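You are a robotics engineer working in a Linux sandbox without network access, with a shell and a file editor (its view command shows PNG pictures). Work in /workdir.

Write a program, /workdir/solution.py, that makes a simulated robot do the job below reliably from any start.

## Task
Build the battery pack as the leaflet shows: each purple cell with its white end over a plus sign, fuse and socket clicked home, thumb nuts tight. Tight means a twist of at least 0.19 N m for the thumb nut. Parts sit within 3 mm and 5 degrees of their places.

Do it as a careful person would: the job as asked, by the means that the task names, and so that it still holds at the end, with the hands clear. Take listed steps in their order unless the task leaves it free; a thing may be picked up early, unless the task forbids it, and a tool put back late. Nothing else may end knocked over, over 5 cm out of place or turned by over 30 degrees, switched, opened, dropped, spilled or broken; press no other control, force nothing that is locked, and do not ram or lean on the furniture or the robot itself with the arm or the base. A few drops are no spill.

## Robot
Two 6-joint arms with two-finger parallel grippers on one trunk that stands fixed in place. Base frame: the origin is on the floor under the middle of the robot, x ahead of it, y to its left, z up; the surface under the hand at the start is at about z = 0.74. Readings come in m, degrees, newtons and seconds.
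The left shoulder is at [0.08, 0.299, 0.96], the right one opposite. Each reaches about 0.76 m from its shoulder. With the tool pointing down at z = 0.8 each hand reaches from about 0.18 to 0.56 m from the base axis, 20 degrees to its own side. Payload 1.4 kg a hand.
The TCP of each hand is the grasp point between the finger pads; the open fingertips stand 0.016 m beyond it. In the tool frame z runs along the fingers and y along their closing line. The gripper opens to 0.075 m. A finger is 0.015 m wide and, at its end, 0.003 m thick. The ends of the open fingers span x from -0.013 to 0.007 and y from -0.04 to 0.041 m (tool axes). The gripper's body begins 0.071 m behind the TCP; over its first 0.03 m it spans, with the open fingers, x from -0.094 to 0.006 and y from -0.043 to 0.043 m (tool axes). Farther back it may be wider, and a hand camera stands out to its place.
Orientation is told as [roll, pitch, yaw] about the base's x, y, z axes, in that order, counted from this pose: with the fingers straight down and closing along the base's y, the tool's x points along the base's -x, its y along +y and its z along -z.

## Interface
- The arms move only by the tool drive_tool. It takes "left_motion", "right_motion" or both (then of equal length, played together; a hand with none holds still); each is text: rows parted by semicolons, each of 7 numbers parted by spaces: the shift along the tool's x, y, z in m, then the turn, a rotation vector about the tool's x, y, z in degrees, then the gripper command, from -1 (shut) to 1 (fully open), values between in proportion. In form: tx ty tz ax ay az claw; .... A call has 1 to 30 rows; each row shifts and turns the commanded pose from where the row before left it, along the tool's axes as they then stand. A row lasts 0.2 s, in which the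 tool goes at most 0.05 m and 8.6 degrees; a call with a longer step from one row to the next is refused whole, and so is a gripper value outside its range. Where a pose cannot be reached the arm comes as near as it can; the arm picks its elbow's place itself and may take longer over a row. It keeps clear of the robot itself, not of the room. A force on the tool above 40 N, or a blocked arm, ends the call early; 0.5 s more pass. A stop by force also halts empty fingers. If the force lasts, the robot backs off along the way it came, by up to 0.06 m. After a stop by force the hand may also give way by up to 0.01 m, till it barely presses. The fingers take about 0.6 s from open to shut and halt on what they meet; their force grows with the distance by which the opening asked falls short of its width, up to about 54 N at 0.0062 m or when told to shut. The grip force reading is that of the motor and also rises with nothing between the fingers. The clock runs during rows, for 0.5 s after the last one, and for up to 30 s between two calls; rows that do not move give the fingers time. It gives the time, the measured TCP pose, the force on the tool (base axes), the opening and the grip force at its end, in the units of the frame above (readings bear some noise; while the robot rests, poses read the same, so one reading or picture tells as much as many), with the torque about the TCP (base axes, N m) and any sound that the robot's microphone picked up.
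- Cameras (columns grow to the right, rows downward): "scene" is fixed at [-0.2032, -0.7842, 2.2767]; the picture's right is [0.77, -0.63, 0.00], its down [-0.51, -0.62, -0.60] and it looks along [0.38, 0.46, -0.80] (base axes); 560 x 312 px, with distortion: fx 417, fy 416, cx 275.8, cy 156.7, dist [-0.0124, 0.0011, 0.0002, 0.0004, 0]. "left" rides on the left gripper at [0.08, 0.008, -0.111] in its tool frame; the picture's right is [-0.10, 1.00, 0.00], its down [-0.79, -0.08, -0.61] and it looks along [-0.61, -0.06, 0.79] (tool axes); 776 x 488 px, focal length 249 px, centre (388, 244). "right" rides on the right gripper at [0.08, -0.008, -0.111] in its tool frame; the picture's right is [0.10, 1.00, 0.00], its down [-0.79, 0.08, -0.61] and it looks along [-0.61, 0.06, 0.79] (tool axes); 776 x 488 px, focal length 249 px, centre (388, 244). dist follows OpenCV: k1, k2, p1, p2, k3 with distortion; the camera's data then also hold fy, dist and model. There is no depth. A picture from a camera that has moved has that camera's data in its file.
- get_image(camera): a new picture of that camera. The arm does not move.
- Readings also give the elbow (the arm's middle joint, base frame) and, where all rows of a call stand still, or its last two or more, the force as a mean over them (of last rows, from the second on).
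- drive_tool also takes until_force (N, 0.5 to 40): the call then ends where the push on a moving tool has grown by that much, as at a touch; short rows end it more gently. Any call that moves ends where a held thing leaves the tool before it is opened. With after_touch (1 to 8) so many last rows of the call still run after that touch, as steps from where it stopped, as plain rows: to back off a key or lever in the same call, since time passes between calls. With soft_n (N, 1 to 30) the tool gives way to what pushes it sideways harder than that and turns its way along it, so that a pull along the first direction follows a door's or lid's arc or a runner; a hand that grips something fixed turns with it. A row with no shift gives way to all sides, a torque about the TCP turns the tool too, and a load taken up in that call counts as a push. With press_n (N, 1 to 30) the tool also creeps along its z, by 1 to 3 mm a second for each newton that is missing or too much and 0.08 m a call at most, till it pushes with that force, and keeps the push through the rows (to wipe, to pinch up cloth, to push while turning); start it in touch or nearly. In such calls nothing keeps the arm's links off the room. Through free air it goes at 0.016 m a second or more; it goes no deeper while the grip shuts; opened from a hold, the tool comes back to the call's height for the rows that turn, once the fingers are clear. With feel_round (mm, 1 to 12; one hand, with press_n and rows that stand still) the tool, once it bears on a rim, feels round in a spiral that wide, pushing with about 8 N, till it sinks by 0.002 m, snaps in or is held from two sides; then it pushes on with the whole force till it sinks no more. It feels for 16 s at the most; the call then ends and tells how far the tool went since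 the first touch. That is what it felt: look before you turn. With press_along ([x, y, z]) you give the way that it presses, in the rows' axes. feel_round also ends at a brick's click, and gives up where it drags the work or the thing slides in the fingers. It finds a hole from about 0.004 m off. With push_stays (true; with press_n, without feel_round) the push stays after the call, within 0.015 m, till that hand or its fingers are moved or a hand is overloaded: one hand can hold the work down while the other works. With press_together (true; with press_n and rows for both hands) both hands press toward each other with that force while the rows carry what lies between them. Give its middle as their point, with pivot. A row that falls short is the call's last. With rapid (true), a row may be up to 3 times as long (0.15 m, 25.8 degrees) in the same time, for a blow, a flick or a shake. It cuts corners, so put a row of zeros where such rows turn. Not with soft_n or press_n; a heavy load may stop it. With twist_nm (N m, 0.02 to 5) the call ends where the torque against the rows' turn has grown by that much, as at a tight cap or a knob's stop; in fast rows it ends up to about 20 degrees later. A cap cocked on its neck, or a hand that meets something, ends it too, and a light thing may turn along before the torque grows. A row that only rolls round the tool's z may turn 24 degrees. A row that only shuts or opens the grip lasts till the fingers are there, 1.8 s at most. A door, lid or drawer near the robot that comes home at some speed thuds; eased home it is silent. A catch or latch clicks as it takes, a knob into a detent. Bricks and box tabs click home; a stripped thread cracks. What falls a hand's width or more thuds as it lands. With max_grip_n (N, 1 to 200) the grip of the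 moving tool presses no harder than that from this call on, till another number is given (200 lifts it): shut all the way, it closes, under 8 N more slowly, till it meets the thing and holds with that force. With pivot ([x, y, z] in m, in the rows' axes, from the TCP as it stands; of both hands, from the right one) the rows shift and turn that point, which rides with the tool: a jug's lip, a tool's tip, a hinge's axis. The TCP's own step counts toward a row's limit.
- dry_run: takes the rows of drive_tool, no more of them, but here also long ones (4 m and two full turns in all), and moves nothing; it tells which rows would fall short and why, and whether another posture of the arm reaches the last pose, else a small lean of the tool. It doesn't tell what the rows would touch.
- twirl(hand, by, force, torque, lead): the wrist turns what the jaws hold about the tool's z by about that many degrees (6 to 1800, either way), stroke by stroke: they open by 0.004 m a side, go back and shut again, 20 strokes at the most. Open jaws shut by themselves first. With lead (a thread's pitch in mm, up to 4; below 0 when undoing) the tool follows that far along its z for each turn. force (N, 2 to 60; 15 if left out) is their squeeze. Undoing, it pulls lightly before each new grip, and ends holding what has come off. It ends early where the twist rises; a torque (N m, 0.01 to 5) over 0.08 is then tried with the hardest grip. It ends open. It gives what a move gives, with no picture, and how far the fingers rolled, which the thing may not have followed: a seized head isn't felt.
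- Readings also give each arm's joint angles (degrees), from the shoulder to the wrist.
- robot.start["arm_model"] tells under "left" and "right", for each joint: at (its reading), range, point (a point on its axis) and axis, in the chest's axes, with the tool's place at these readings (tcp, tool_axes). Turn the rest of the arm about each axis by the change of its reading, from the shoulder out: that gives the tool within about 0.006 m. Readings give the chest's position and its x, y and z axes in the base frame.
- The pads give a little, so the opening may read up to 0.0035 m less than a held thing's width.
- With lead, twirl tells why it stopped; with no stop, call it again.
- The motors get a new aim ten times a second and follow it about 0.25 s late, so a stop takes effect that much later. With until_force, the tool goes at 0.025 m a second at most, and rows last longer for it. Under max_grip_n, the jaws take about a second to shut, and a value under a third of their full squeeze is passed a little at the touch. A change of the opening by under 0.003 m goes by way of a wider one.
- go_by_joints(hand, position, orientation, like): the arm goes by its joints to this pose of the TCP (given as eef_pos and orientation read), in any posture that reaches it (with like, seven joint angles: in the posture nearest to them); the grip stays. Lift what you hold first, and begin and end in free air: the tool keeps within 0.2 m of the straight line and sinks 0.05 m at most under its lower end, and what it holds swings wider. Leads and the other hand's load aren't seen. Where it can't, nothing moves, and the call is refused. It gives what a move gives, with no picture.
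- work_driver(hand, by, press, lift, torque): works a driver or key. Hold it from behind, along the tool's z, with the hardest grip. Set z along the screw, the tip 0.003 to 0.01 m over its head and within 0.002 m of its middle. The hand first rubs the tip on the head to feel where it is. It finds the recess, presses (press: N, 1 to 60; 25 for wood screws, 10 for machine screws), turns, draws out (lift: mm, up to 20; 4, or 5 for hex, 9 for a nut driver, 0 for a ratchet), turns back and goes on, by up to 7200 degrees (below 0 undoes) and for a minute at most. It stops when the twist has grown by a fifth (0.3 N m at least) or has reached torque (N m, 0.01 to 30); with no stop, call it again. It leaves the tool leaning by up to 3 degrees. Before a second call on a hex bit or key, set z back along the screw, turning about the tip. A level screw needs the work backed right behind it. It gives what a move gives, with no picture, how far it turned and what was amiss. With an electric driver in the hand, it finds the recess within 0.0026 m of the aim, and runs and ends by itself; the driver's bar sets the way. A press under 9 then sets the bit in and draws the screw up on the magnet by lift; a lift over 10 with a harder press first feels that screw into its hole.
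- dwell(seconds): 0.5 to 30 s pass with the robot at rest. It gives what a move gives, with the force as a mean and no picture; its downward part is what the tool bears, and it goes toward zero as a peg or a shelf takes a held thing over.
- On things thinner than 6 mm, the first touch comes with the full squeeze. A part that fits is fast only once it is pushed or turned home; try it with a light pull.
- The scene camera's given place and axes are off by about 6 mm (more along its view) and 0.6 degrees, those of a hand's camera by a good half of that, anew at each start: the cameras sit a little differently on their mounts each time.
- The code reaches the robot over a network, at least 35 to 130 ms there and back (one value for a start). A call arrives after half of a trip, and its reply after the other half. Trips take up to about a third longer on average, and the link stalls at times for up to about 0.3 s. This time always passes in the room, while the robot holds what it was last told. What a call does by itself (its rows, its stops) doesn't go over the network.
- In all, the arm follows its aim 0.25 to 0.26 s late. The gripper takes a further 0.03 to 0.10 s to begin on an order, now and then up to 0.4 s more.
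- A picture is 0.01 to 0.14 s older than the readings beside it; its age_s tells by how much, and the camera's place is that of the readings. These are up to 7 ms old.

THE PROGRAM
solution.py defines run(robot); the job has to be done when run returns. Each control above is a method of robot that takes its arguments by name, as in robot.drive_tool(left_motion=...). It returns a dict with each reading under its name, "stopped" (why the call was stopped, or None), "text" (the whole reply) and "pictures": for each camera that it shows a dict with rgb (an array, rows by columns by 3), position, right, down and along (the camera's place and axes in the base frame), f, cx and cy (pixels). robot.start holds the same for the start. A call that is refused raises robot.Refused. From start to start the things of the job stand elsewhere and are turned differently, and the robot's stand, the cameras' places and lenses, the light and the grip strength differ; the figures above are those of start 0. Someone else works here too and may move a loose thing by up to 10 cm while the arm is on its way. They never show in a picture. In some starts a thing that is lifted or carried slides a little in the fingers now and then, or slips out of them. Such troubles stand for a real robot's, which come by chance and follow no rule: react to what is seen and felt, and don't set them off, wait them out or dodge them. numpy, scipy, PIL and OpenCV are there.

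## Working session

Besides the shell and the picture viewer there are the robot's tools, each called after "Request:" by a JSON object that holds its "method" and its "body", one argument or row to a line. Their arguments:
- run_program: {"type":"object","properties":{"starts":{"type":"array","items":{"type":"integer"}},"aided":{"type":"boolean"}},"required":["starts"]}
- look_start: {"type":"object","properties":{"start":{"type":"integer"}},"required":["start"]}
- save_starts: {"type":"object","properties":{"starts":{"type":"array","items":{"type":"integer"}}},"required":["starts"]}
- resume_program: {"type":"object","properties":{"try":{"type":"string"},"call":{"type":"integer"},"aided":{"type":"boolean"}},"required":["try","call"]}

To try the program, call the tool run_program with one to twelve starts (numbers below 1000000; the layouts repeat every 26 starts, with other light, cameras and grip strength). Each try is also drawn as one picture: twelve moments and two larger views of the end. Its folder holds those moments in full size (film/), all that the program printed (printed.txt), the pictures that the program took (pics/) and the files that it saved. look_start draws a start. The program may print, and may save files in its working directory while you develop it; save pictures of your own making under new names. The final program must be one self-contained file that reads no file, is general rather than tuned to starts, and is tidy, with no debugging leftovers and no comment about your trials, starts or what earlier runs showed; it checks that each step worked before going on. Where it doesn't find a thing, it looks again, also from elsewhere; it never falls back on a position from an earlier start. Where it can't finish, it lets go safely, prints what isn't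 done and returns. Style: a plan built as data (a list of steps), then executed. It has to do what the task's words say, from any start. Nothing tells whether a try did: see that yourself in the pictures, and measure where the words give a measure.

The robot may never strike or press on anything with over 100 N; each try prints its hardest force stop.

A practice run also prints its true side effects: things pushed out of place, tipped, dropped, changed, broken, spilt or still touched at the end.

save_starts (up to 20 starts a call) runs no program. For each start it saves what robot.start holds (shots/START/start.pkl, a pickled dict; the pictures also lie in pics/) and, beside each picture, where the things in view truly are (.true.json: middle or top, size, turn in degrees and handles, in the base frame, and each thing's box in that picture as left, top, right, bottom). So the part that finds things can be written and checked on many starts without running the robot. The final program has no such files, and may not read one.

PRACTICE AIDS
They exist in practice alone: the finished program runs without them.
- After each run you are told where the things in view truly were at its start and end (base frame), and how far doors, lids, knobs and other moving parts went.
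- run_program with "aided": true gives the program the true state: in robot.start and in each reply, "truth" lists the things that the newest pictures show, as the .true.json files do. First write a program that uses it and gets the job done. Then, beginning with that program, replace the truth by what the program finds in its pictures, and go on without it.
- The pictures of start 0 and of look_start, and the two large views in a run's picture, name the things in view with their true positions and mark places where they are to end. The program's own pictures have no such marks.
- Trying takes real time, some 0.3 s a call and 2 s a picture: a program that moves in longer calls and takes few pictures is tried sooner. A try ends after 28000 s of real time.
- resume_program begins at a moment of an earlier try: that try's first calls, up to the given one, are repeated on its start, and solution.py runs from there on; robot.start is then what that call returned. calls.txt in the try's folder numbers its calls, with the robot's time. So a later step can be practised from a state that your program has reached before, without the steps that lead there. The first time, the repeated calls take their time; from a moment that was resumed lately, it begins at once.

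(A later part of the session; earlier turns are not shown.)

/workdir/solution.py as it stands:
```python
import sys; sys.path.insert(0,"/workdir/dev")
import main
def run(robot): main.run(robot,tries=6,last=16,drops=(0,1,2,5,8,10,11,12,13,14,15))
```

```bash
cd /workdir/dev; ls; wc -l src/*; cat stub.sh; cat build.py
```

```text
__pycache__
b1.py
b2.py
b3.py
ba.py
build.py
c0.py
c2.py
cl.py
d1.py
d2.py
d5.py
dv.py
e.py
e1.py
e2.py
ed.py
fe.py
ffit.py
fit1.py
fit2.py
fixba.py
ftri.py
gr.py
gv.py
h.pkl
h2.pkl
h2.py
hfit.py
hu.py
hu1.py
hu2.py
hu3.py
ins.py
j1.py
j2.py
j3.py
jd.pkl
kin.py
lg.sh
lib0.py
look.py
m.py
main.py
me.py
me2.py
me3.py
mo.py
mont.py
ortho.py
p1.py
p2.py
p3.py
pm.py
q.py
q1.py
q2.py
q3.py
q4.py
q5.py
q6.py
q7.py
q8.py
q9.py
rec.py
resume.json
rp.py
rs.py
s1.py
s2.py
sh.py
sl.py
src
src_v1
src_v2
src_v3
src_v4
stub.sh
sw.pkl
sweep.py
t1.py
t2.py
t3.py
t4.py
t5.py
t6.py
tf.py
tomo.py
tr.py
tt.py
v5.pkl
wrap.py
x1.py
x2.py
x3.py
x4.py
y1.py
y2.py
y3.py
y4.py
y5.py
y6.py
z1.py
z2.py
z3.py
z4.py
z5.py
z6.py
z7.py
      0 src/__pycache__
    219 src/a_geom.py
     86 src/b_arm.py
    362 src/c_vision.py
    206 src/d_hand.py
    205 src/e_parts.py
    146 src/f_calib.py
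    190 src/g_scene.py
    218 src/h_find.py
    142 src/i_survey.py
    390 src/j_plan.py
    560 src/k_handle.py
    238 src/l_job.py
   2962 total
#!/bin/bash
# stub.sh "args": writes the dev stub
printf 'import sys; sys.path.insert(0,"/workdir/dev")\nimport main\ndef run(robot): main.run(robot,%s)\n' "$1" > /workdir/solution.py
"""python build.py [out]: concatenates src/a..l without the dev lines"""
import glob,re,sys
HEAD='''"""Builds the battery pack of the leaflet.

The hand cameras first survey the bench; their sightings of the housing calibrate both arms. Each part is then found
by fitting its shape to the pictures. The plan is a list of seats in the leaflet's order. For each, a grasp is chosen
(by way of a spare place if one grasp can't do it), the part is measured in the fingers, put in, and checked.
"""
'''
parts=[]
for f in sorted(glob.glob('/workdir/dev/src/?_*.py')):
    parts.append(''.join(l for l in open(f) if not l.rstrip().endswith('# dev')).strip('\n'))
s=HEAD+'\n'+'\n\n\n'.join(parts)+'\n'
s=re.sub(r'\n{4,}','\n\n\n',s)
open(sys.argv[1] if len(sys.argv)>1 else '/workdir/solution.py','w').write(s)
print(len(s.split('\n')),'lines; longest',max(map(len,s.split('\n'))))wc: src/__pycache__: Is a directory
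```

```bash
cd /workdir/dev; cat src/j_plan.py
```

```text
from i_survey import *  # dev

# ---------------------------------------------------------------- choosing grasps

TAKING_MARGINS = (7.0, 4.5, 2.5)
LEAVING_MARGINS = (4.0, 2.2, 1.3)
REGRASP_COST = 3.5
SQUEEZE_COST = 10.0
LIFT = 45.0
# The fingers point down by at least this share of their length.
STEEPEST = 0.45
PLATES = (BLUE_PLATE, RED_PLATE)
HAND_OUTPOSTS = np.vstack([grid((-5.5, 5.5), 0, TIP), grid(-98, (-45, 45), -54), grid(99, (-20, 20), -100)])
Grasps = collections.namedtuple("Grasps", "tools widths costs")


class Crowded(Trouble):
    """A thing can't be taken where it lies."""


def spread(a, b, points):
    """How far the points get apart at most, in two poses: along the bench, and in height."""
    apart = apply(a, points) - apply(b, points)
    return np.hypot(apart[:, 0], apart[:, 1]).max(), np.abs(apart[:, 2]).max()


def same_way_round(kind, at, like):
    """The pose, with a round thing turned about its axis to be most like the other pose."""
    if kind.spin is None:
        return at
    options = at @ turn(kind.spin, np.arange(0, 360, 0.5))
    return options[(options * like)[:, :3, :3].sum((1, 2)).argmax()]


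@functools.lru_cache(maxsize=None)
def grasps_of(kind):
    """The ways to hold a kind of thing: tool poses in its frame, each with the width held and a cost."""
    tilts = np.arange(0, 360, 5 if kind.size.max() < 40 else 7.5)
    corner = 4 * np.minimum(np.abs(np.sin(np.radians(tilts))), np.abs(np.cos(np.radians(tilts))))
    tools, widths, costs = [], [], []
    for (axis, width, depth, points, cost), sign, shallow in itertools.product(kind.holds, (1, -1), (0, 1.7)):
        y, z = sign * axis, np.roll(axis, 1)
        facing = pose(axes=np.array([np.cross(y, z), y, z]).T) @ turn(Y, tilts)
        facing[:, :3, 3] = facing[:, :3, 2] * (depth - shallow - corner - TIP)[:, None]
        hand = hand_points(width + 4)[::3, :3]
        for point in points:
            own = shift(*point) @ facing
            inside = (hand @ own[:, :3, :3].transpose(0, 2, 1) + own[:, None, :3, 3]).reshape(-1, 3)
            own = own[kind.body.distance(inside).reshape(len(own), -1).min(1) > 1]
            off_middle = np.linalg.norm(point) / (0.3 * kind.size.max() + 10)
            tools.append(own)
            widths += [width] * len(own)
            costs += [0.5 * shallow + off_middle ** 2 + cost] * len(own)
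    return Grasps(np.concatenate(tools), np.array(widths), np.array(costs))


@functools.lru_cache(maxsize=None)
def lying_grasps(kind):
    """For each way that a thing can lie: which grasps keep the hand clear of the bench."""
    grasps = grasps_of(kind)
    tools = kind.all_rests[:, None] @ grasps.tools
    clear = tools[..., 2, 2] < -STEEPEST
    for width in set(grasps.widths):
        points, some = hand_points(width + 2 * TAKING_MARGINS[-1]), grasps.widths == width
        clear[:, some] &= (tools[:, some, 2, :3] @ points[:, :3].T + tools[:, some, 2, 3:] - points[:, 3]).min(-1) > 0.2
    return clear


@functools.lru_cache(maxsize=None)
def fingertip_grasps():
    """The ways to put the lowest edge of the shut fingertips on the origin."""
    turns = grid(range(-180, 180, 10), (0, 10, 20, 30, 40, 50, 56, 62), (0, -60, 60))
    tools = np.array([tool_pose((0, 0, 0), yaw, forward) @ turn(Z, roll) for yaw, forward, roll in turns])
    tools = np.array([tool @ shift(*np.clip(8 * tool[2, :2], -1, 1) * (5.5, 2.7), -TIP) for tool in tools])
    return Grasps(tools, np.zeros(len(tools)), np.abs(turns[:, 2]) / 60)


def away(tool):
    """The way up, per mm of height, that keeps each finger in its own plane and leads away from the stand."""
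    body = apply(tool, HAND_HULL)
    nearest = body[body[:, 2] < STAND_TOP, 0].min(initial=tool[0, 3] - 20)
    way = Z + X * np.clip((STAND_X + 30 - nearest) / 40, 0, 0.9)
    way -= tool[:3, 1] * (way @ tool[:3, 1])
    return way / max(way[2], 0.8)


def effort(scene, arm, tools):
    """What it costs to work with the tool there, and to see it; infinite where the arm can't, or can't lift from there."""
    def beyond(value, scale):
        return (np.maximum(value, 0) / scale) ** 2

    costs = np.full(tools.shape[:-2], np.inf, np.float32)
    lowest = (tools[..., 2, :3] @ HAND_OUTPOSTS.T).min(-1) + tools[..., 2, 3]
    possible = (tools[..., 2, 2] < -STEEPEST) & (lowest > 0.5)
    joints = arm.joints_for(tools[possible])
    reached = arm.model.slack(joints) > 2.5
    possible[possible], joints = reached, joints[reached]
    tools = tools[possible]
    room = np.minimum(arm.model.slack(joints), arm.model.slack(arm.joints_for(shift(z=LIFT) @ tools)) + 4)
    tilt = np.degrees(np.arccos(np.minimum(-tools[:, 2, 2], 1)))
    eyes, tips = (tools @ arm.mount)[:, :3, 3], (tools @ shift(z=TIP))[:, :3, 3]
    by_stand, near = np.full(len(tools), np.inf), tips[:, 0] < STAND_X + 150
    by_stand[near] = stand_room(arm, joints[near])
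    cost = (beyond(32 - joints[:, 2], 11) + beyond(14 - room, 9) + beyond(tilt, 45) + beyond(14 - by_stand, 6)
            + beyond(0.5 - unit(eyes - tips)[:, 2], 0.25) + np.minimum(beyond(behind_stand(eyes + 30 * Z, tips) + 10, 12), 12)
            + np.minimum(beyond(12 - scene.wrist_room(arm, joints), 8), 25))
    costs[possible] = np.where((room > 2.5) & (by_stand > 1), cost, np.inf)
    return costs


def crowding(room):
    return np.where(room > 0.2, (np.maximum(3 - room, 0) / 1.6) ** 2, np.inf)


class Station:
    """Poses in which a thing may be taken or left, and the cost of that by arm, pose and grasp.

    Till it has been checked, a cost counts only what is in the way of the fingers' corners.
    The things in `skip` aren't in the way, and all others are `leeway` mm farther off than they seem.
    `care` tells how much an awkward posture counts."""

    def __init__(self, scene, arms, grasps, poses, costs, margins, skip=(), usable=None, leeway=0.0, care=1.0):
        self.scene, self.grasps, self.poses, self.margins = scene, grasps, np.array(poses), margins
        self.skip, self.leeway, self.checked = skip, leeway, {}
        self.costs = np.full((len(arms), len(poses), len(grasps.costs)), np.inf, np.float32)
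        for a, arm in enumerate(arms):
            chosen = np.arange(len(grasps.costs)) if usable is None else np.flatnonzero(usable[a])
            for p in np.array_split(np.arange(len(poses)), len(poses) * len(chosen) // 50000 + 1):
                tools = self.poses[p, None] @ grasps.tools[chosen]
                self.costs[a][np.ix_(p, chosen)] = care * effort(scene, arm, tools) + np.array(costs)[p, None]
        self.crowding = np.zeros(self.costs.shape[1:], np.float32)
        for width in set(grasps.widths) if usable is None else ():
            p, g = np.nonzero(np.isfinite(self.costs).any(0) & (grasps.widths == width))
            corners = hand_points(width + 2 * margins[-1])[-FINGER_CORNERS:]
            room = scene.clearance(self.poses[p] @ grasps.tools[g], corners, skip, 3) + leeway
            self.crowding[p, g] = np.where(room > -2, np.minimum(crowding(room), SQUEEZE_COST), np.inf)
        self.costs += self.crowding
        self.least = self.costs.min(1)

    def tightness(self, tool, width):
        """The cost of the things that crowd the hand at a grasp, and the opening at which it is least.

        At the worst, the hand makes do with less room than it should have."""
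        frames = np.array([shift(*height * away(tool)) @ tool for height in (0, 7, 16, 30)])
        widest, best = self.margins[0], (np.inf, width + 2 * self.margins[-1])
        for margin in np.minimum(self.margins, (FULL_GAP - width) / 2):
            points = hand_points(width + 2 * margin)
            room = self.scene.clearance(frames, points, self.skip, 4).min() + self.leeway
            best = min(best, (float(crowding(room)) + (widest - margin) ** 2 / widest / 4, width + 2 * margin))
            if room > 3 or room < -8:
                return best
        if best[0] == np.inf and room > -5:
            room = self.scene.clearance(frames, points * (1, 1, 1, 0.3), self.skip, 4).min() + self.leeway
            return SQUEEZE_COST + float(crowding(room)), width + 2 * margin
        return best

    def check(self, p, g):
        """Counts in what crowds the hand. Tells whether that was new."""
        if (p, g) in self.checked:
            return False
        cost, self.checked[p, g] = self.tightness(self.poses[p] @ self.grasps.tools[g], self.grasps.widths[g])
        self.costs[:, p, g] += max(cost - self.crowding[p, g], 0) if cost < np.inf else cost
        self.least[:, g] = self.costs[:, :, g].min(1)
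        return True

    def check_best(self, a, g):
        """Checks poses till the best one for that arm and grasp is known. Tells whether anything was new."""
        fresh = False
        while np.isfinite(self.least[a, g]) and self.check(self.costs[a, :, g].argmin(), g):
            fresh = True
        return fresh


def cheapest(costs):
    return np.unravel_index(costs.argmin(), costs.shape)


def best_grasp(*stations):
    """The least cost of a grasp that suits all the stations, with its arm and number."""
    while True:
        costs = sum(station.least for station in stations) + stations[0].grasps.costs
        a, g = cheapest(costs)
        if costs[a, g] == np.inf or not any(station.check_best(a, g) for station in stations):
            return costs[a, g], a, g


def set_down(scene, thing):
    """A thing's pose, moved onto the ground if it is seen a little above or in it."""
    kind = thing.kind
    gap = apply(thing.pose, kind.body.corners)[:, 2].min() - scene.ground(thing.place)
    lowered = shift(z=-max(gap, -4)) @ thing.pose
    if gap < 0 or gap < 5.5 and lies_level(thing) and (gap < 2.5 or all(
            other.distance(apply(lowered, kind.skin[:, :3])).min() > -1 for other in scene.things if other is not thing)):
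        return lowered
    return thing.pose


def lies_on(scene, upper, lower):
    """Whether a thing may lie or lean on another one that is near it."""
    def propped(thing):
        gap = apply(thing.pose, thing.kind.body.corners)[:, 2].min() - scene.ground(thing.place)
        return gap > 8 or not lies_level(thing, 0.09)

    return propped(upper) and (upper.place[2] > lower.place[2] + 4 or not propped(lower))


class Source(Station):
    """The ways to take a thing. Fingers that close on it askew turn it on the bench, or tip a standing plate.

    After each failure with the thing, other grasps are favoured."""

    def __init__(self, scene, arms, thing):
        kind, self.thing = thing.kind, thing
        thing.pose = set_down(scene, thing)
        hemmed_in = any(other.kind in (CASE, TRAY) and other.distance([thing.place * [1, 1, 0] + 3 * Z])[0] < 2
                        for other in scene.things)
        if kind in PLATES and thing.pose[2, 2] > 0.9:
            angles = np.arange(-28, 29, 7)
            skewed = thing.pose @ shift(z=12) @ turn(Y, angles) @ shift(z=-12)
        else:
            angles = np.zeros(1) if kind is NUT or hemmed_in or kind.size.max() > 100 else np.arange(-24, 25, 12)
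            skewed = shift(*thing.place) @ turn(Z, angles) @ shift(*-thing.place) @ thing.pose
        spins = np.array([UPRIGHT]) if kind.spin is None else kind.twins
        self.skews = np.repeat(angles, len(spins))
        super().__init__(scene, arms, grasps_of(kind), (skewed[:, None] @ spins).reshape(-1, 4, 4),
                         (self.skews / 10) ** 2 + np.abs(self.skews) / 10, TAKING_MARGINS, [thing])
        self.costs += 1.5 * thing.failures * np.random.default_rng(thing.failures).random(len(self.grasps.costs))
        self.least = self.costs.min(1)

    def check(self, p, g):
        self.skip = () if self.skews[p] else [self.thing]
        return super().check(p, g)


class Target(Station):
    """The ways to leave a thing in its seat. A grasp costs more if it suits none of the better ways in."""

    def __init__(self, scene, arms, grasps, seat, skip, leeway=0.0):
        super().__init__(scene, arms, grasps, *seat.options(), LEAVING_MARGINS, skip, None, leeway, 2.0 if seat.push else 1.0)
        self.seat = seat
        if len(seat.ways) > 1:
            starts = np.array([[seat.stops(at, way[:1])[0] for at in self.poses] for way in seat.ways])
            handicaps = np.array([[seat.handicap(way)] for way in seat.ways])
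            for arm, costs in zip(arms, self.costs):
                p, g = np.nonzero(np.isfinite(costs))
                efforts = effort(scene, arm, starts[:, p] @ grasps.tools[g]) / 2
                efforts[-1] = np.minimum(efforts[-1], 10)
                costs[p, g] += (efforts + handicaps).min(0)
            self.least = self.costs.min(1)


class Move:
    """An arm takes a thing and leaves it: in its seat or, if that can't be done with one grasp, at a spare place."""

    def __init__(self, arms, source, a, g, spare=None):
        p = source.costs[a, :, g].argmin()
        self.arm, self.thing, self.spare = arms[a], source.thing, spare
        self.grasp, self.width, self.opening = source.grasps.tools[g], source.grasps.widths[g], source.checked[p, g]
        self.turned, self.askew = inv(self.thing.pose) @ source.poses[p], source.skews[p] != 0
        log("  move", self.thing.kind.name, self.thing.place.round(), self.arm.side, "w", self.width, "open", self.opening, "skew", source.skews[p], "cost", source.least[a, g], "joints", self.arm.joints_for(source.poses[p] @ self.grasp).round(), "direct" if spare is None else spare[:3, 3].round())  # dev


def spare_places(scene, thing, near, count=700):
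    """Poses on bare bench, clear of all things, in which the thing can lie; and their costs."""
    kind, random = thing.kind, np.random.default_rng(len(scene.things) + int(thing.place[0]))
    cells = np.argwhere(scene.bare > 16) * scene.area.step + scene.area.low
    cells = cells[(cells[:, 0] < 600) & (np.linalg.norm(cells - near[:2], axis=1) < 450)]
    rests = random.choice(len(kind.all_rests), 6 * count, p=unit(np.r_[3.0, np.ones(len(kind.all_rests) - 1)]) ** 2)
    poses = turn(Z, random.uniform(0, 360, len(rests))) @ kind.all_rests[rests]
    poses[:, :2, 3] += random.choice(np.vstack([cells, thing.place[:2]]), len(rests))
    corners = np.c_[grid(*kind.body.bounds.T), np.zeros(8)]
    skin = np.vstack([corners, kind.skin[::len(kind.skin) // 25 + 1]])
    world = skin[:, :3] @ poses[:, :3, :3].transpose(0, 2, 1) + poses[:, None, :3, 3]
    good = np.flatnonzero(scene.bare[scene.area.cells(world)].min(1) > 8)
    for other in scene.things:
        if other is not thing:
            good = good[other.distance(world[good].reshape(-1, 3)).reshape(-1, len(skin)).min(1) > 16]
    good = good[:count]
    return poses[good], 2.5 * (rests[good] > 0) + np.linalg.norm(poses[good, :2, 3] - near[:2], axis=1) / 500


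def plan_relay(scene, arms, source, target, limit):
    """A move to a spare place from which the thing gets on to the target, if there is one that costs less than the limit.

    Where no place leads there, one that turns the thing the right way up will do."""
    thing, grasps, seat = source.thing, source.grasps, target and target.seat
    poses, costs = spare_places(scene, thing, (thing.place + seat.place) / 2 if seat else thing.place)
    usable = np.zeros(source.least.shape, bool)
    for station, lying in itertools.product(filter(None, (source, target)), lying_grasps(thing.kind)):
        least = np.where(lying, station.least + grasps.costs, np.inf)
        usable |= least < least.min() + 5
    if not (len(poses) and usable.any()):
        return None
    spare, some = Station(scene, arms, grasps, poses, costs, TAKING_MARGINS, [thing], usable), np.flatnonzero(usable.any(0))
    tipped = np.linalg.norm(poses[:, 2, :3] - (seat.pose if seat else thing.kind.rests[0])[2, :3], axis=1)
    while True:
        there = spare.costs[..., some] + (source.least + grasps.costs)[:, None, some]
        onward = spare.costs[..., some] + ((target.least if seat else 0 * usable) + grasps.costs)[:, None, some]
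        costs = there.min((0, 2)) + np.minimum(onward.min((0, 2)), 40 + 20 * tipped) + REGRASP_COST
        p = costs.argmin()
        if costs[p] >= limit:
            return None
        (a1, g1), (a2, g2) = ((a, some[g]) for a, g in (cheapest(there[:, p]), cheapest(onward[:, p])))
        goes_on = seat and np.isfinite(onward[a2, p].min())
        if not (source.check_best(a1, g1) or spare.check(p, g1)
                or goes_on and (target.check_best(a2, g2) or spare.check(p, g2))):
            log("  relay", costs[p], "then", arms[a2].side, spare.costs[a2, p, g2], "usable", len(some))  # dev
            return Move(arms, source, a1, g1, poses[p])


def plan_move(scene, arms, things, seat=None):
    """The next move that takes one of the things toward the seat; without a seat, one out of the way."""
    kind, sources, direct = things[0].kind, [], (np.inf,)
    target = seat and Target(scene, arms, grasps_of(kind), seat, things)
    last = best_grasp(target)[0] if seat else 0.0
    if last == np.inf:
        raise Trouble("no hand can leave the %s in its place" % kind.name)
    for thing in things:
        sources.append(Source(scene, arms, thing))
        if seat:
            direct = min(direct, (*best_grasp(sources[-1], target), sources[-1]), key=lambda option: option[0])
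        if direct[0] < last + 1.5:
            break
    first, source = min(((best_grasp(source)[0], source) for source in sources), key=lambda option: option[0])
    log("  plan first", first, "last", last, "direct", direct[0])  # dev
    if first == np.inf:
        raise Crowded("no hand can take the %s" % kind.name)
    relay = direct[0] > first + last + REGRASP_COST and plan_relay(scene, arms, source, target, direct[0])
    if not relay and direct[0] == np.inf:
        raise Trouble("no grasp takes the %s to its place" % kind.name)
    return relay or Move(arms, direct[3], *direct[1:3])


class Seat:
    """Where a part belongs, and how it gets there.

    entry: the height over the seat from which it can touch the housing. throat: the height below which nothing
    can hold it up any more. drops: where it may be let go, as (y, z) from the seat. leans: the angles by which
    its far side may then be up, about the pivot. ways: each lists stops on the way in, as (x, y, z, degrees
    about x, degrees about y) from the seat; some lie beyond a wall, which then guides the part.
    jam: how far short of its last stop it may be held up. wiggles: how widely it is then moved round, try by try.
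    righting: the height at which it is pushed upright, if it would stay leaning.
    push: the force with which it is felt in; without one it is lowered. snaps: it has to click home.
    thread: how far it is then screwed down."""

    def __init__(self, housing, name, kind, place, yaw=0.0, entry=15.0, throat=5.0, drops=((0, 0),), leans=(0,),
                 pivot=(0, 0, 0), ways=(), jam=4.5, wiggles=(3.5, 5.5), righting=0.0, push=0.0, snaps=False, thread=0.0):
        self.name, self.kind, self.pose = name, kind, housing @ shift(*place) @ turn(Z, yaw)
        self.place, self.axes = self.pose[:3, 3], housing[:3, :3]
        self.entry, self.throat, self.drops, self.leans, self.pivot = entry, throat, drops, leans, np.array(pivot, float)
        self.ways, self.failed = (*ways, ((0, 0, entry + 5, 0, 0), (0, 0, 0, 0, 0))), []
        self.jam, self.wiggles, self.righting = jam, wiggles, righting
        self.push, self.snaps, self.thread = push, snaps, thread

    def handicap(self, way):
        """A way costs more each time that it has failed. The last one, straight down, is a makeshift."""
        return 4.0 * self.failed.count(way) + 7.0 * (way is self.ways[-1])

    @property
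    def lenience(self):
        """After failures, a part that is lowered may seem so much higher than it should; the pictures may be off."""
        return 0.0 if self.push else 1.5 * min(len(self.failed), 2)

    def options(self):
        """The poses in which the part may be let go, and their costs."""
        poses, costs = [], []
        for (aside, drop), lean in itertools.product(self.drops, self.leans):
            leaning = shift(*self.pivot) @ turn(Y, -lean) @ shift(*-self.pivot)
            poses.append(shift(*self.axes @ (0, aside, drop)) @ self.pose @ leaning @ self.kind.twins)
            costs += [abs(aside) / 4 + drop / 5 + (lean / 6) ** 2] * len(self.kind.twins)
        return np.concatenate(poses), costs

    def stops(self, release, way):
        """The part's poses on a way in, for one pose to let it go in. A way that has failed swings wider."""
        above, swing = release[2, 3] - self.place[2], 1.45 if way in self.failed else 1.0
        return np.array([nudged(release, np.r_[self.axes @ (swing * x, swing * y, max(z - above, 0)), self.axes[:, :2] @ np.radians(tips)])
                         for x, y, z, *tips in way])

    def home(self, at):
        """The seat's pose that is most like a pose of the part."""
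        options = self.pose @ self.kind.twins
        return same_way_round(self.kind, options[np.linalg.norm(rotvec(options @ inv(at)), axis=1).argmin()], at)

    def miss(self, at):
        """How far a pose of the part is from the seat at most: along the bench, and in height."""
        return spread(at, self.home(at), self.kind.body.corners)

    def holds(self, at):
        sideways, height = self.miss(at)
        return sideways < 5.5 and height < min(self.throat - 1, 2.6 + self.kind.size.max() / 65)
```

```bash
cd /workdir/dev; cat src/l_job.py; cat src/i_survey.py
```

```text
from k_handle import *  # dev

# ---------------------------------------------------------------- the job

TRIES = 12
Step = collections.namedtuple("Step", "name action subject")


def leaflet_seats(housing, plus_sides):
    """The leaflet's steps, as the seats to fill in their order."""
    seat = functools.partial(Seat, housing)

    def plate_seat(kind, side, leans, pivot, righting):
        """A plate goes in with one end first, is drawn to the end wall, and then to its side wall."""
        way = np.multiply(((-6, -8, 46, -4.5, 0), (-6, -8, 30.5, -4.5, 0), (-6, 7, 30.5, -4.5, 0), (-6, 5, 14, 0, 0),
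                           (4.5, 3, 14, 0, 0), (3, 2, 5, 0, 0), (1, 1, 0, 0, 0)), (side, 1, 1, 1, 1)).tolist()
        return seat(kind.name, kind, (36.4 * side, 40.45, 23.6), 0, 27, 8, grid(0, (0, 2, 4)), leans, pivot, [way],
                    righting=righting)

    def cell_seat(i):
        """A cell goes in with either end first, is drawn to the plate there, and then laid level."""
        way = ((-5.5, 0, 44, 0, 12), (-5.5, 0, 31, 0, 12), (5, 0, 31, 0, 12), (5, 0, 25, 0, 2), (3, 0, 17, 0, 0), (0.5, 0, 0, 0, 0))
        drops = np.vstack([grid(0, (2, 4, 6, 8, 10)), grid((-2, 2), (5, 8)), grid((-4, 4), 8.5)])
        return seat("cell %d" % (i + 1), CELL, (0, CELL_YS[i], 16.8), 90 - 90 * plus_sides[i], 32, 23, drops,
                    ways=[np.multiply(way, (side, 1, 1, 1, side)).tolist() for side in (1, -1)])

    return [
        plate_seat(BLUE_PLATE, 1, (0, 3, 6, 9, 12), (-2.6, 0, -16), 50),
        plate_seat(RED_PLATE, -1, (0, 2.5, 5), (-2.6, 0, 6), 0),
        *map(cell_seat, (0, 7, 1, 6, 2, 5, 3, 4)),
        seat("bar", BAR, (0, 42.2, 33.4), 0, 15, 6.5, grid(0, (0, 2)), (0, 3, 6, 9), (0, 0, -6.9)),
        seat("fuse", FUSE, (-22.2, -74, 25), 0, 11, 6, grid(0, (0, 2, 4, 6)), (0, 3, 6), (0, 0, -10), push=25, snaps=True),
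        seat("socket", SOCKET, (-30.8, -103.4, 23.5), 0, 22, 8, grid(0, (0, 3, 6)), (0, 3), push=25, snaps=True),
        seat("board", BOARD, (18, -94.45, 29.5), 0, 10, 4.5, grid(0, (0, 2)), push=4),
        seat("lid", LID, (0, 0, 49), 0, 17, 6.5, grid(0, (0, 2)), (0, 3, 6, 9), (-27, 0, -6.5), jam=12, wiggles=(4.5, 6.5, 8)),
        *(seat("thumb nut %d" % (i + 1), NUT, (*stud, 59.3), 0, 8, 5.5, push=6, thread=6.1)
          for i, stud in enumerate(STUDS[[0, 3, 1, 2]]))]


class Assembler(Handler):
    """Carries out the steps of the plan, checks each, and mends what went wrong."""

    def __init__(self, robot):
        super().__init__(robot)
        self.current, self.heard = None, 0

    @property
    def clicks(self):
        """The clicks since a part was last taken."""
        return sum(arm.clicks for arm in self.arms) - self.heard

    def loose(self):
        return [thing for thing in self.scene.things if thing.kind.holds and thing not in self.placed]

    def in_the_way(self, thing, reach):
        """The loose things within reach of a thing, the nearest first."""
        gaps = [(thing.distance(apply(other.pose, other.kind.skin[:, :3])).min(), other)
                for other in self.loose() if other is not thing]
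        return [other for gap, other in sorted(gaps, key=lambda pair: pair[0]) if gap < reach]

    def next_move(self, seat):
        """The next move toward filling a seat; it may be one that clears something away. None: look first."""
        things = sorted((thing for thing in self.loose() if thing.kind is seat.kind), key=lambda thing: (
            thing is not self.current, lies_level(thing), np.linalg.norm(thing.place - seat.place)))
        if not things or not things[0].sure:
            self.make_sure(things[0] if things else Thing(seat.kind, seat.pose))
            return None
        things = things[:4 if things[0] is not self.current and lies_level(things[0]) else 1]
        blockers = [other for other in self.in_the_way(things[0], 12) if lies_on(self.scene, other, things[0])]
        if not blockers:
            try:
                return plan_move(self.scene, self.arms, things, seat)
            except Crowded:
                blockers = self.in_the_way(things[0], 45)
        things[0].sure = False
        for blocker in blockers:
            with contextlib.suppress(Trouble):
                return plan_move(self.scene, self.arms, [blocker])
        self.current = things[0]
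        if things[0].failures % 2:
            self.draw_in(things[0])
        raise Trouble("the %s can't be reached" % seat.kind.name)

    def fetch(self, seat):
        """Gets a part for the seat into a hand, in a grasp with which it can be put in; unless it lies there already."""
        for _ in range(12):
            thing = self.current
            if thing and thing.kind is seat.kind and thing.sure and thing.failures % 2 and seat.holds(thing.pose):
                return thing
            move = self.next_move(seat)
            if move and not move.thing.sure:
                self.make_sure(move.thing)
            elif move:
                self.current, self.heard = move.thing, self.heard + self.clicks
                self.take(move)
                if move.spare is None:
                    return move.thing
                self.put_away(move.spare)
        raise Trouble("no grasp takes the %s to its place" % seat.kind.name)

    def is_seated(self, seat, thing):
        """Looks whether a part sits in its seat: from where the hand is and, in doubt, from several sides."""
        def seen_in_seat(views):
            thing.pose = seat.home(left)
            fit = locate(self.scene, thing, views, 1.2, 2, seat.kind in (CELL, SOCKET), 4, 4)
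            [show("seat %.2f" % fit.score, view, seat.place, 25 + 0.45 * seat.kind.size.max(), [(e, o)]) for view, e, o in zip(views, fit.edges, fit.own)]  # dev
            log("  seat", fit.score, fit.share, "miss", *seat.miss(fit.pose), difference(fit.pose, seat.home(fit.pose)) * [1, 1, 1, 57, 57, 57])  # dev
            thing.pose, thing.score = fit.pose, fit.score
            return fit.score * seat.holds(fit.pose)

        left = thing.pose
        if seen_in_seat([self.sight_housing(self.working)]) > FAIR_SCORE + 0.05:
            return True
        views = self.close_views(thing)
        score, seated = seen_in_seat(views), thing.pose
        if score > FAIR_SCORE + 0.05:
            return True
        thing.pose = left
        thing.sure = self.look_closely(thing, views) > FAIR_SCORE
        log("  seat", thing.score, "miss", *seat.miss(thing.pose), difference(thing.pose, seat.home(thing.pose)) * [1, 1, 1, 57, 57, 57])  # dev
        if score > max(thing.score - 0.08, 0.3):
            thing.pose, thing.score = seated, max(score, FAINT_SCORE + 0.01)
        return seat.holds(thing.pose) and thing.score > FAINT_SCORE

    def bed_in(self, seat, thing):
        """Checks a part that has been left in its seat; presses it if it stands proud or has not clicked home."""
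        for force in (25, 38, None) if seat.snaps else (10, 20, None):
            seated = self.is_seated(seat, thing)
            if self.clicks and (seated or thing.score < FAIR_SCORE) if seat.snaps else seated:
                return
            sideways, height = seat.miss(thing.pose)
            if not force or thing.score < FAINT_SCORE or sideways > 7 or height > seat.entry / 2 + 2:
                raise Trouble("the %s does not sit in its place" % seat.name)
            self.press(thing, force)

    def tighten(self, seat, nut):
        """Screws a nut down till it is tight, and checks that it has come down on the lid."""
        nut.pose, down = seat.pose, copy.copy(seat)
        down.pose = shift(z=-seat.thread) @ seat.pose
        for _ in range(3):
            torque = self.screw_down(nut, nut.place[2] - down.pose[2, 3])
            if self.is_seated(down, nut) and torque > TIGHT_NM:
                return
            if down.miss(nut.pose)[0] > 5.5 or nut.score < FAINT_SCORE:
                raise Trouble("the %s has come off its stud" % seat.name)
        raise Stuck("the %s does not get tight" % seat.name)

    def recover(self):
        """After a trouble: puts away what the hand still holds, or notes where it fell."""
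        if self.current:
            self.current.failures += 1
        if self.load and self.load.arm.gap > 0.8:
            try:
                self.back_off(self.load.arm)
                self.put_away()
            except (Trouble, ValueError):
                log("PUT AWAY", __import__("traceback").format_exc())  # dev
                self.touch_down()
        if self.load:
            thing = self.load.thing
            self.let_go(min(self.load.arm.gap + 9, FULL_GAP))
            thing.pose, thing.score, thing.sure = pose(thing.place * [1, 1, 0]) @ thing.kind.rests[0], 0.0, False

    def persist(self, name, action, tries):
        """Tries an action till it works. Tells whether it did."""
        self.current = None
        for _ in range(tries):
            try:
                action()
                return True
            except (Trouble, ValueError) as trouble:
                print("%s: %s" % (name, trouble))
                log("TROUBLE", trouble if isinstance(trouble, Trouble) else __import__("traceback").format_exc())  # dev
                self.recover()
        return False

    def shut_in(self, seats):
        """The parts behind the housing that would be hard to reach once their turn has come."""
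        def cost(thing, others):
            scene = copy.copy(self.scene)
            scene.things = scene.things + others
            return best_grasp(Source(scene, self.arms, thing))[0]

        for thing in self.loose():
            if thing.place[0] > self.housing.place[0] and self.housing.distance([thing.place])[0] < 130:
                earlier = itertools.takewhile(lambda seat: seat.kind is not thing.kind, seats)
                log("  behind", thing.kind.name, thing.place, cost(thing, []), cost(thing, [Thing(s.kind, s.pose) for s in itertools.takewhile(lambda seat: seat.kind is not thing.kind, seats)]))  # dev
                if cost(thing, [Thing(seat.kind, seat.pose) for seat in earlier]) > cost(thing, []) + REGRASP_COST:
                    yield thing

    def bring_near(self, thing):
        """A step: moves a part to an easier place. If that fails, the part's own step is left to cope."""
        def action():
            self.current = thing
            if not thing.sure:
                self.make_sure(thing)
            move = plan_move(self.scene, self.arms, [thing])
            self.take(move)
            self.put_away(move.spare)

        self.persist("far " + thing.kind.name, action, 3)

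    def fill(self, seat):
        """A step: puts a part in its seat."""
        def action():
            thing = self.fetch(seat)
            if self.load:
                self.insert(seat)
            self.bed_in(seat, thing)
            if seat.thread:
                self.tighten(seat, thing)
            else:
                thing.pose = seat.home(thing.pose)
            self.placed.append(thing)

        if not self.persist(seat.name, action, TRIES):
            raise Stuck("the %s could not be put in" % seat.name)


def build_plan(assembler, plus_sides):
    seats = leaflet_seats(assembler.housing.pose, plus_sides)
    return ([Step("far " + thing.kind.name, assembler.bring_near, thing) for thing in assembler.shut_in(seats)]
            + [Step(seat.name, assembler.fill, seat) for seat in seats])


def run(robot):
    assembler, plan = Assembler(robot), None
    try:
        plan = build_plan(assembler, assembler.survey())
        while plan:
            plan[0].action(plan[0].subject)
            plan.pop(0)
        print("The battery pack is built.")
    except (Trouble, Stuck, ValueError) as reason:
        print("Stopped, as %s. Not done: %s." % (reason, ", ".join(step.name for step in plan) if plan else "all steps"))
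    with contextlib.suppress(Trouble, ValueError):
        assembler.recover()
        assembler.park()
from h_find import *  # dev

# ---------------------------------------------------------------- looking round

# Rows of places for the first look round: x, and how far the hand tips forward.
NEAR_ROWS = ((250, -8), (370, 0))
FAR_ROWS = ((470, 15), (520, 30))
WORK_DEPTH = 300.0
SWEEP_YS = {"left": (410, 200, 0), "right": (-500, -290, -90)}
INVENTORY = ({MAT: 1, TRAY: 1}, {BAR: 1, LID: 1},
             {RED_PLATE: 1, BLUE_PLATE: 1, CELL: 8, FUSE: 1, NUT: 4, SOCKET: 1, BOARD: 1})
JOINT_WEIGHTS = np.array([2, 1.5, 1, 1, 1, 0.7])


def spot_housing(views, hint=None):
    """The view that shows the housing best, and the fit to it."""
    area = ((300, -420), (720, 320)) if hint is None else (hint[:2, 3] - (110, 230), hint[:2, 3] + (110, 230))
    matches = [(*match, view) for view in views for match in
               Overhead([view], *area).search(HOUSING_PATTERN, np.arange(-20, 21, 2), 1, 0)]
    matches = [match[1:] for match in sorted(matches, key=lambda match: -match[0])[:4]]
    matches += [] if hint is None else [(hint, view) for view in best_views(views, hint[:3, 3], 2)]
    fits = [(view, fit_housing(view, at, 0.75)) for at, view in matches]
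    note("   spot", [(round(f.share, 2), f.count, f.pose[:3, 3].round()) for v, f in fits])  # dev
    fits = [(view, fit) for view, fit in fits if fit.share > 0.5 and fit.support > 150]
    return max(fits, key=lambda pair: pair[1].share * pair[1].support, default=None)


class Lookout:
    """Moves the arms about with empty hands, and keeps the scene true to what their cameras show."""

    def __init__(self, robot):
        self.arms = [Arm(robot, side) for side in ("left", "right")]
        self.scene, self.housing, self.working, self.area, self.farthest = Scene(), None, None, None, np.inf

    def go(self, arm, joints, opening=FULL_GAP, points=None, skip=()):
        """Takes an arm to a joint pose, once the other arm is out of its way. The points are those that need room."""
        if self.working not in (None, arm):
            self.park()
        self.working = arm
        points = hand_points(opening) if points is None else points
        if arm.astray:
            arm.get_bearings()
        if opening > arm.opening + 5 and self.scene.clearance(arm.tool, points, skip)[0] < 8:
            arm.follow(self.scene.raised(arm, arm.goal, arm.tool[2, 3] + 40))
        arm.opening = opening
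        if not arm.follow(self.scene.way(arm, joints, points, skip), 36):
            raise Trouble("the %s arm was stopped on its way: %s" % (arm.side, arm.stopped))

    def park(self):
        arm = self.working
        if arm:
            self.go(arm, arm.joints_for(tool_pose((230, 470 * arm.sign, 230), 40 * arm.sign)))
            self.working = None

    def sweep(self, arm, rows, aside=0.0, ys=None):
        """Pictures from rows of places high above the bench; each is drawn back till it is in reach."""
        views = []
        for k, y in enumerate(np.add(ys or SWEEP_YS[arm.side], aside)):
            for x, forward in rows[::(-1) ** k]:
                yaw = 0.4 * heading((x, y) - arm.model.foot[:2])
                tools = np.array([tool_pose((min(x, self.farthest) - back, y, 190), yaw, forward)
                                  for back in range(0, 200, 10)])
                joints = arm.joints_for(tools)
                easy = (arm.model.slack(joints) > 6) & (self.scene.clearance(tools, hand_points(FULL_GAP)) > 0)
                if easy.any():
                    self.go(arm, joints[easy.argmax()], (75, 50, 25, 8)[len(views) % 4], hand_points(FULL_GAP))
                    views.append(arm.look())
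        return views

    def first_look(self, arm):
        """An arm's first pictures, and how well they tell its camera's seat."""
        views = self.sweep(arm, NEAR_ROWS)
        arm.balance, information = colour_balance(views), measure_mount(arm, views)
        for view in views:
            arm.situate(view)
        glimpse = Scene()
        glimpse.chart(views, 0)
        self.farthest = glimpse.corner[0] + WORK_DEPTH
        return views + self.sweep(arm, FAR_ROWS), information

    def first_sightings(self, views):
        """Each arm's best sight of the housing. One that has none looks again, where the other has seen it."""
        sightings = {arm: spot_housing([view for view in views if view.arm is arm]) for arm in self.arms}
        for aside, arm in itertools.product((0, -70, 70), self.arms[::-1]):
            if not sightings[arm]:
                hint = next((sighting[1].pose for sighting in sightings.values() if sighting), None)
                if hint is None:
                    more = self.sweep(arm, FAR_ROWS, aside or 35)
                else:
                    x, y = hint[:2, 3]
                    more = self.sweep(arm, ((x - 70, 0), (x - 15, 10)), aside, (y + 70 * arm.sign, y))
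                sightings[arm] = spot_housing(more, hint)
                views += more
        if not all(sightings.values()):
            raise Trouble("the housing was not found")
        return list(sightings.values())

    def circle_housing(self, arm, seen):
        """Pictures of the housing from postures as unlike as can be, to each other and to those seen from."""
        options = np.vstack([self.scene.viewpoints(arm, apply(self.housing.pose, (0, y, 15)),
                                                   [(40, 0, 70), (45, 0, 130), (50, 0, 200)])[0] for y in (-90, 0, 90)])
        chosen, views = [], []
        for _ in range(9):
            apart = np.linalg.norm((options[:, None] - (seen + chosen)) * JOINT_WEIGHTS, axis=2).min(1)
            chosen.append(options[apart.argmax()])
        while chosen:
            self.go(arm, chosen.pop(np.abs(chosen - arm.joints).sum(1).argmin()))
            views.append(arm.look())
        return views

    def survey(self):
        """Calibrates the arms and finds all things. Gives the side of the plus sign in each of the cells' places."""
        views, mounts = zip(*map(self.first_look, self.arms))
        views = sum(views, [])
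        sightings = self.first_sightings(views)
        first = sightings[0][1].pose
        calibration = Calibration(self.arms, dict(zip(self.arms, mounts)),
                                  shift(*first[:2, 3], JIG_LIFT) @ turn(Z, heading(first[:3, 0])))
        for view, fit in sightings:
            calibration.add(view, fit)
        calibration.take(views)
        self.housing = Thing(CASE, calibration.housing)
        self.scene.things.append(self.housing)
        self.scene.chart(views, TALLEST_PART)
        self.area = (self.scene.corner[0] - 40, WHOLE_BENCH[0][1]), (self.housing.place[0] + 190, self.scene.corner[1] + 40)
        for arm in self.arms[::-1]:
            views += self.circle_housing(arm, [view.joints for view in views if view.arm is arm])
        calibration.take(views)
        self.housing.pose = calibration.housing
        log("H", self.housing.place, heading(self.housing.pose[:3, 0]), [(len(calibration.sightings[a]), np.sqrt((calibration.misses(a) ** 2).mean()).round(2), round(a.sharpness, 2)) for a in self.arms])  # dev
        overhead = Overhead(views, *self.area)
        for wanted in INVENTORY * 2:
            find(self.scene, overhead, wanted)
        self.scene.things += [Thing(RACK, thing.pose) for thing in self.scene.things
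                              if thing.kind in (RED_PLATE, BLUE_PLATE) and thing.place[2] > 18]
        self.scene.chart(views, 0)
        log("found", len(self.scene.things), " ".join("%s%.2f" % (t.kind.name[:3], t.score) for t in self.scene.things))  # dev
        self.views = views  # dev
        dark = overhead.share((BLACK, DARK), 12)
        marks = apply(self.housing.pose, grid((22, 26, -22, -26), CELL_YS, 0)).reshape(2, 2, -1, 3)
        log("marks", dark[overhead.cells(marks)].mean(1).round(2).tolist())  # dev
        return np.where(np.subtract(*dark[overhead.cells(marks)].mean(1)) > 0, 1, -1)
```

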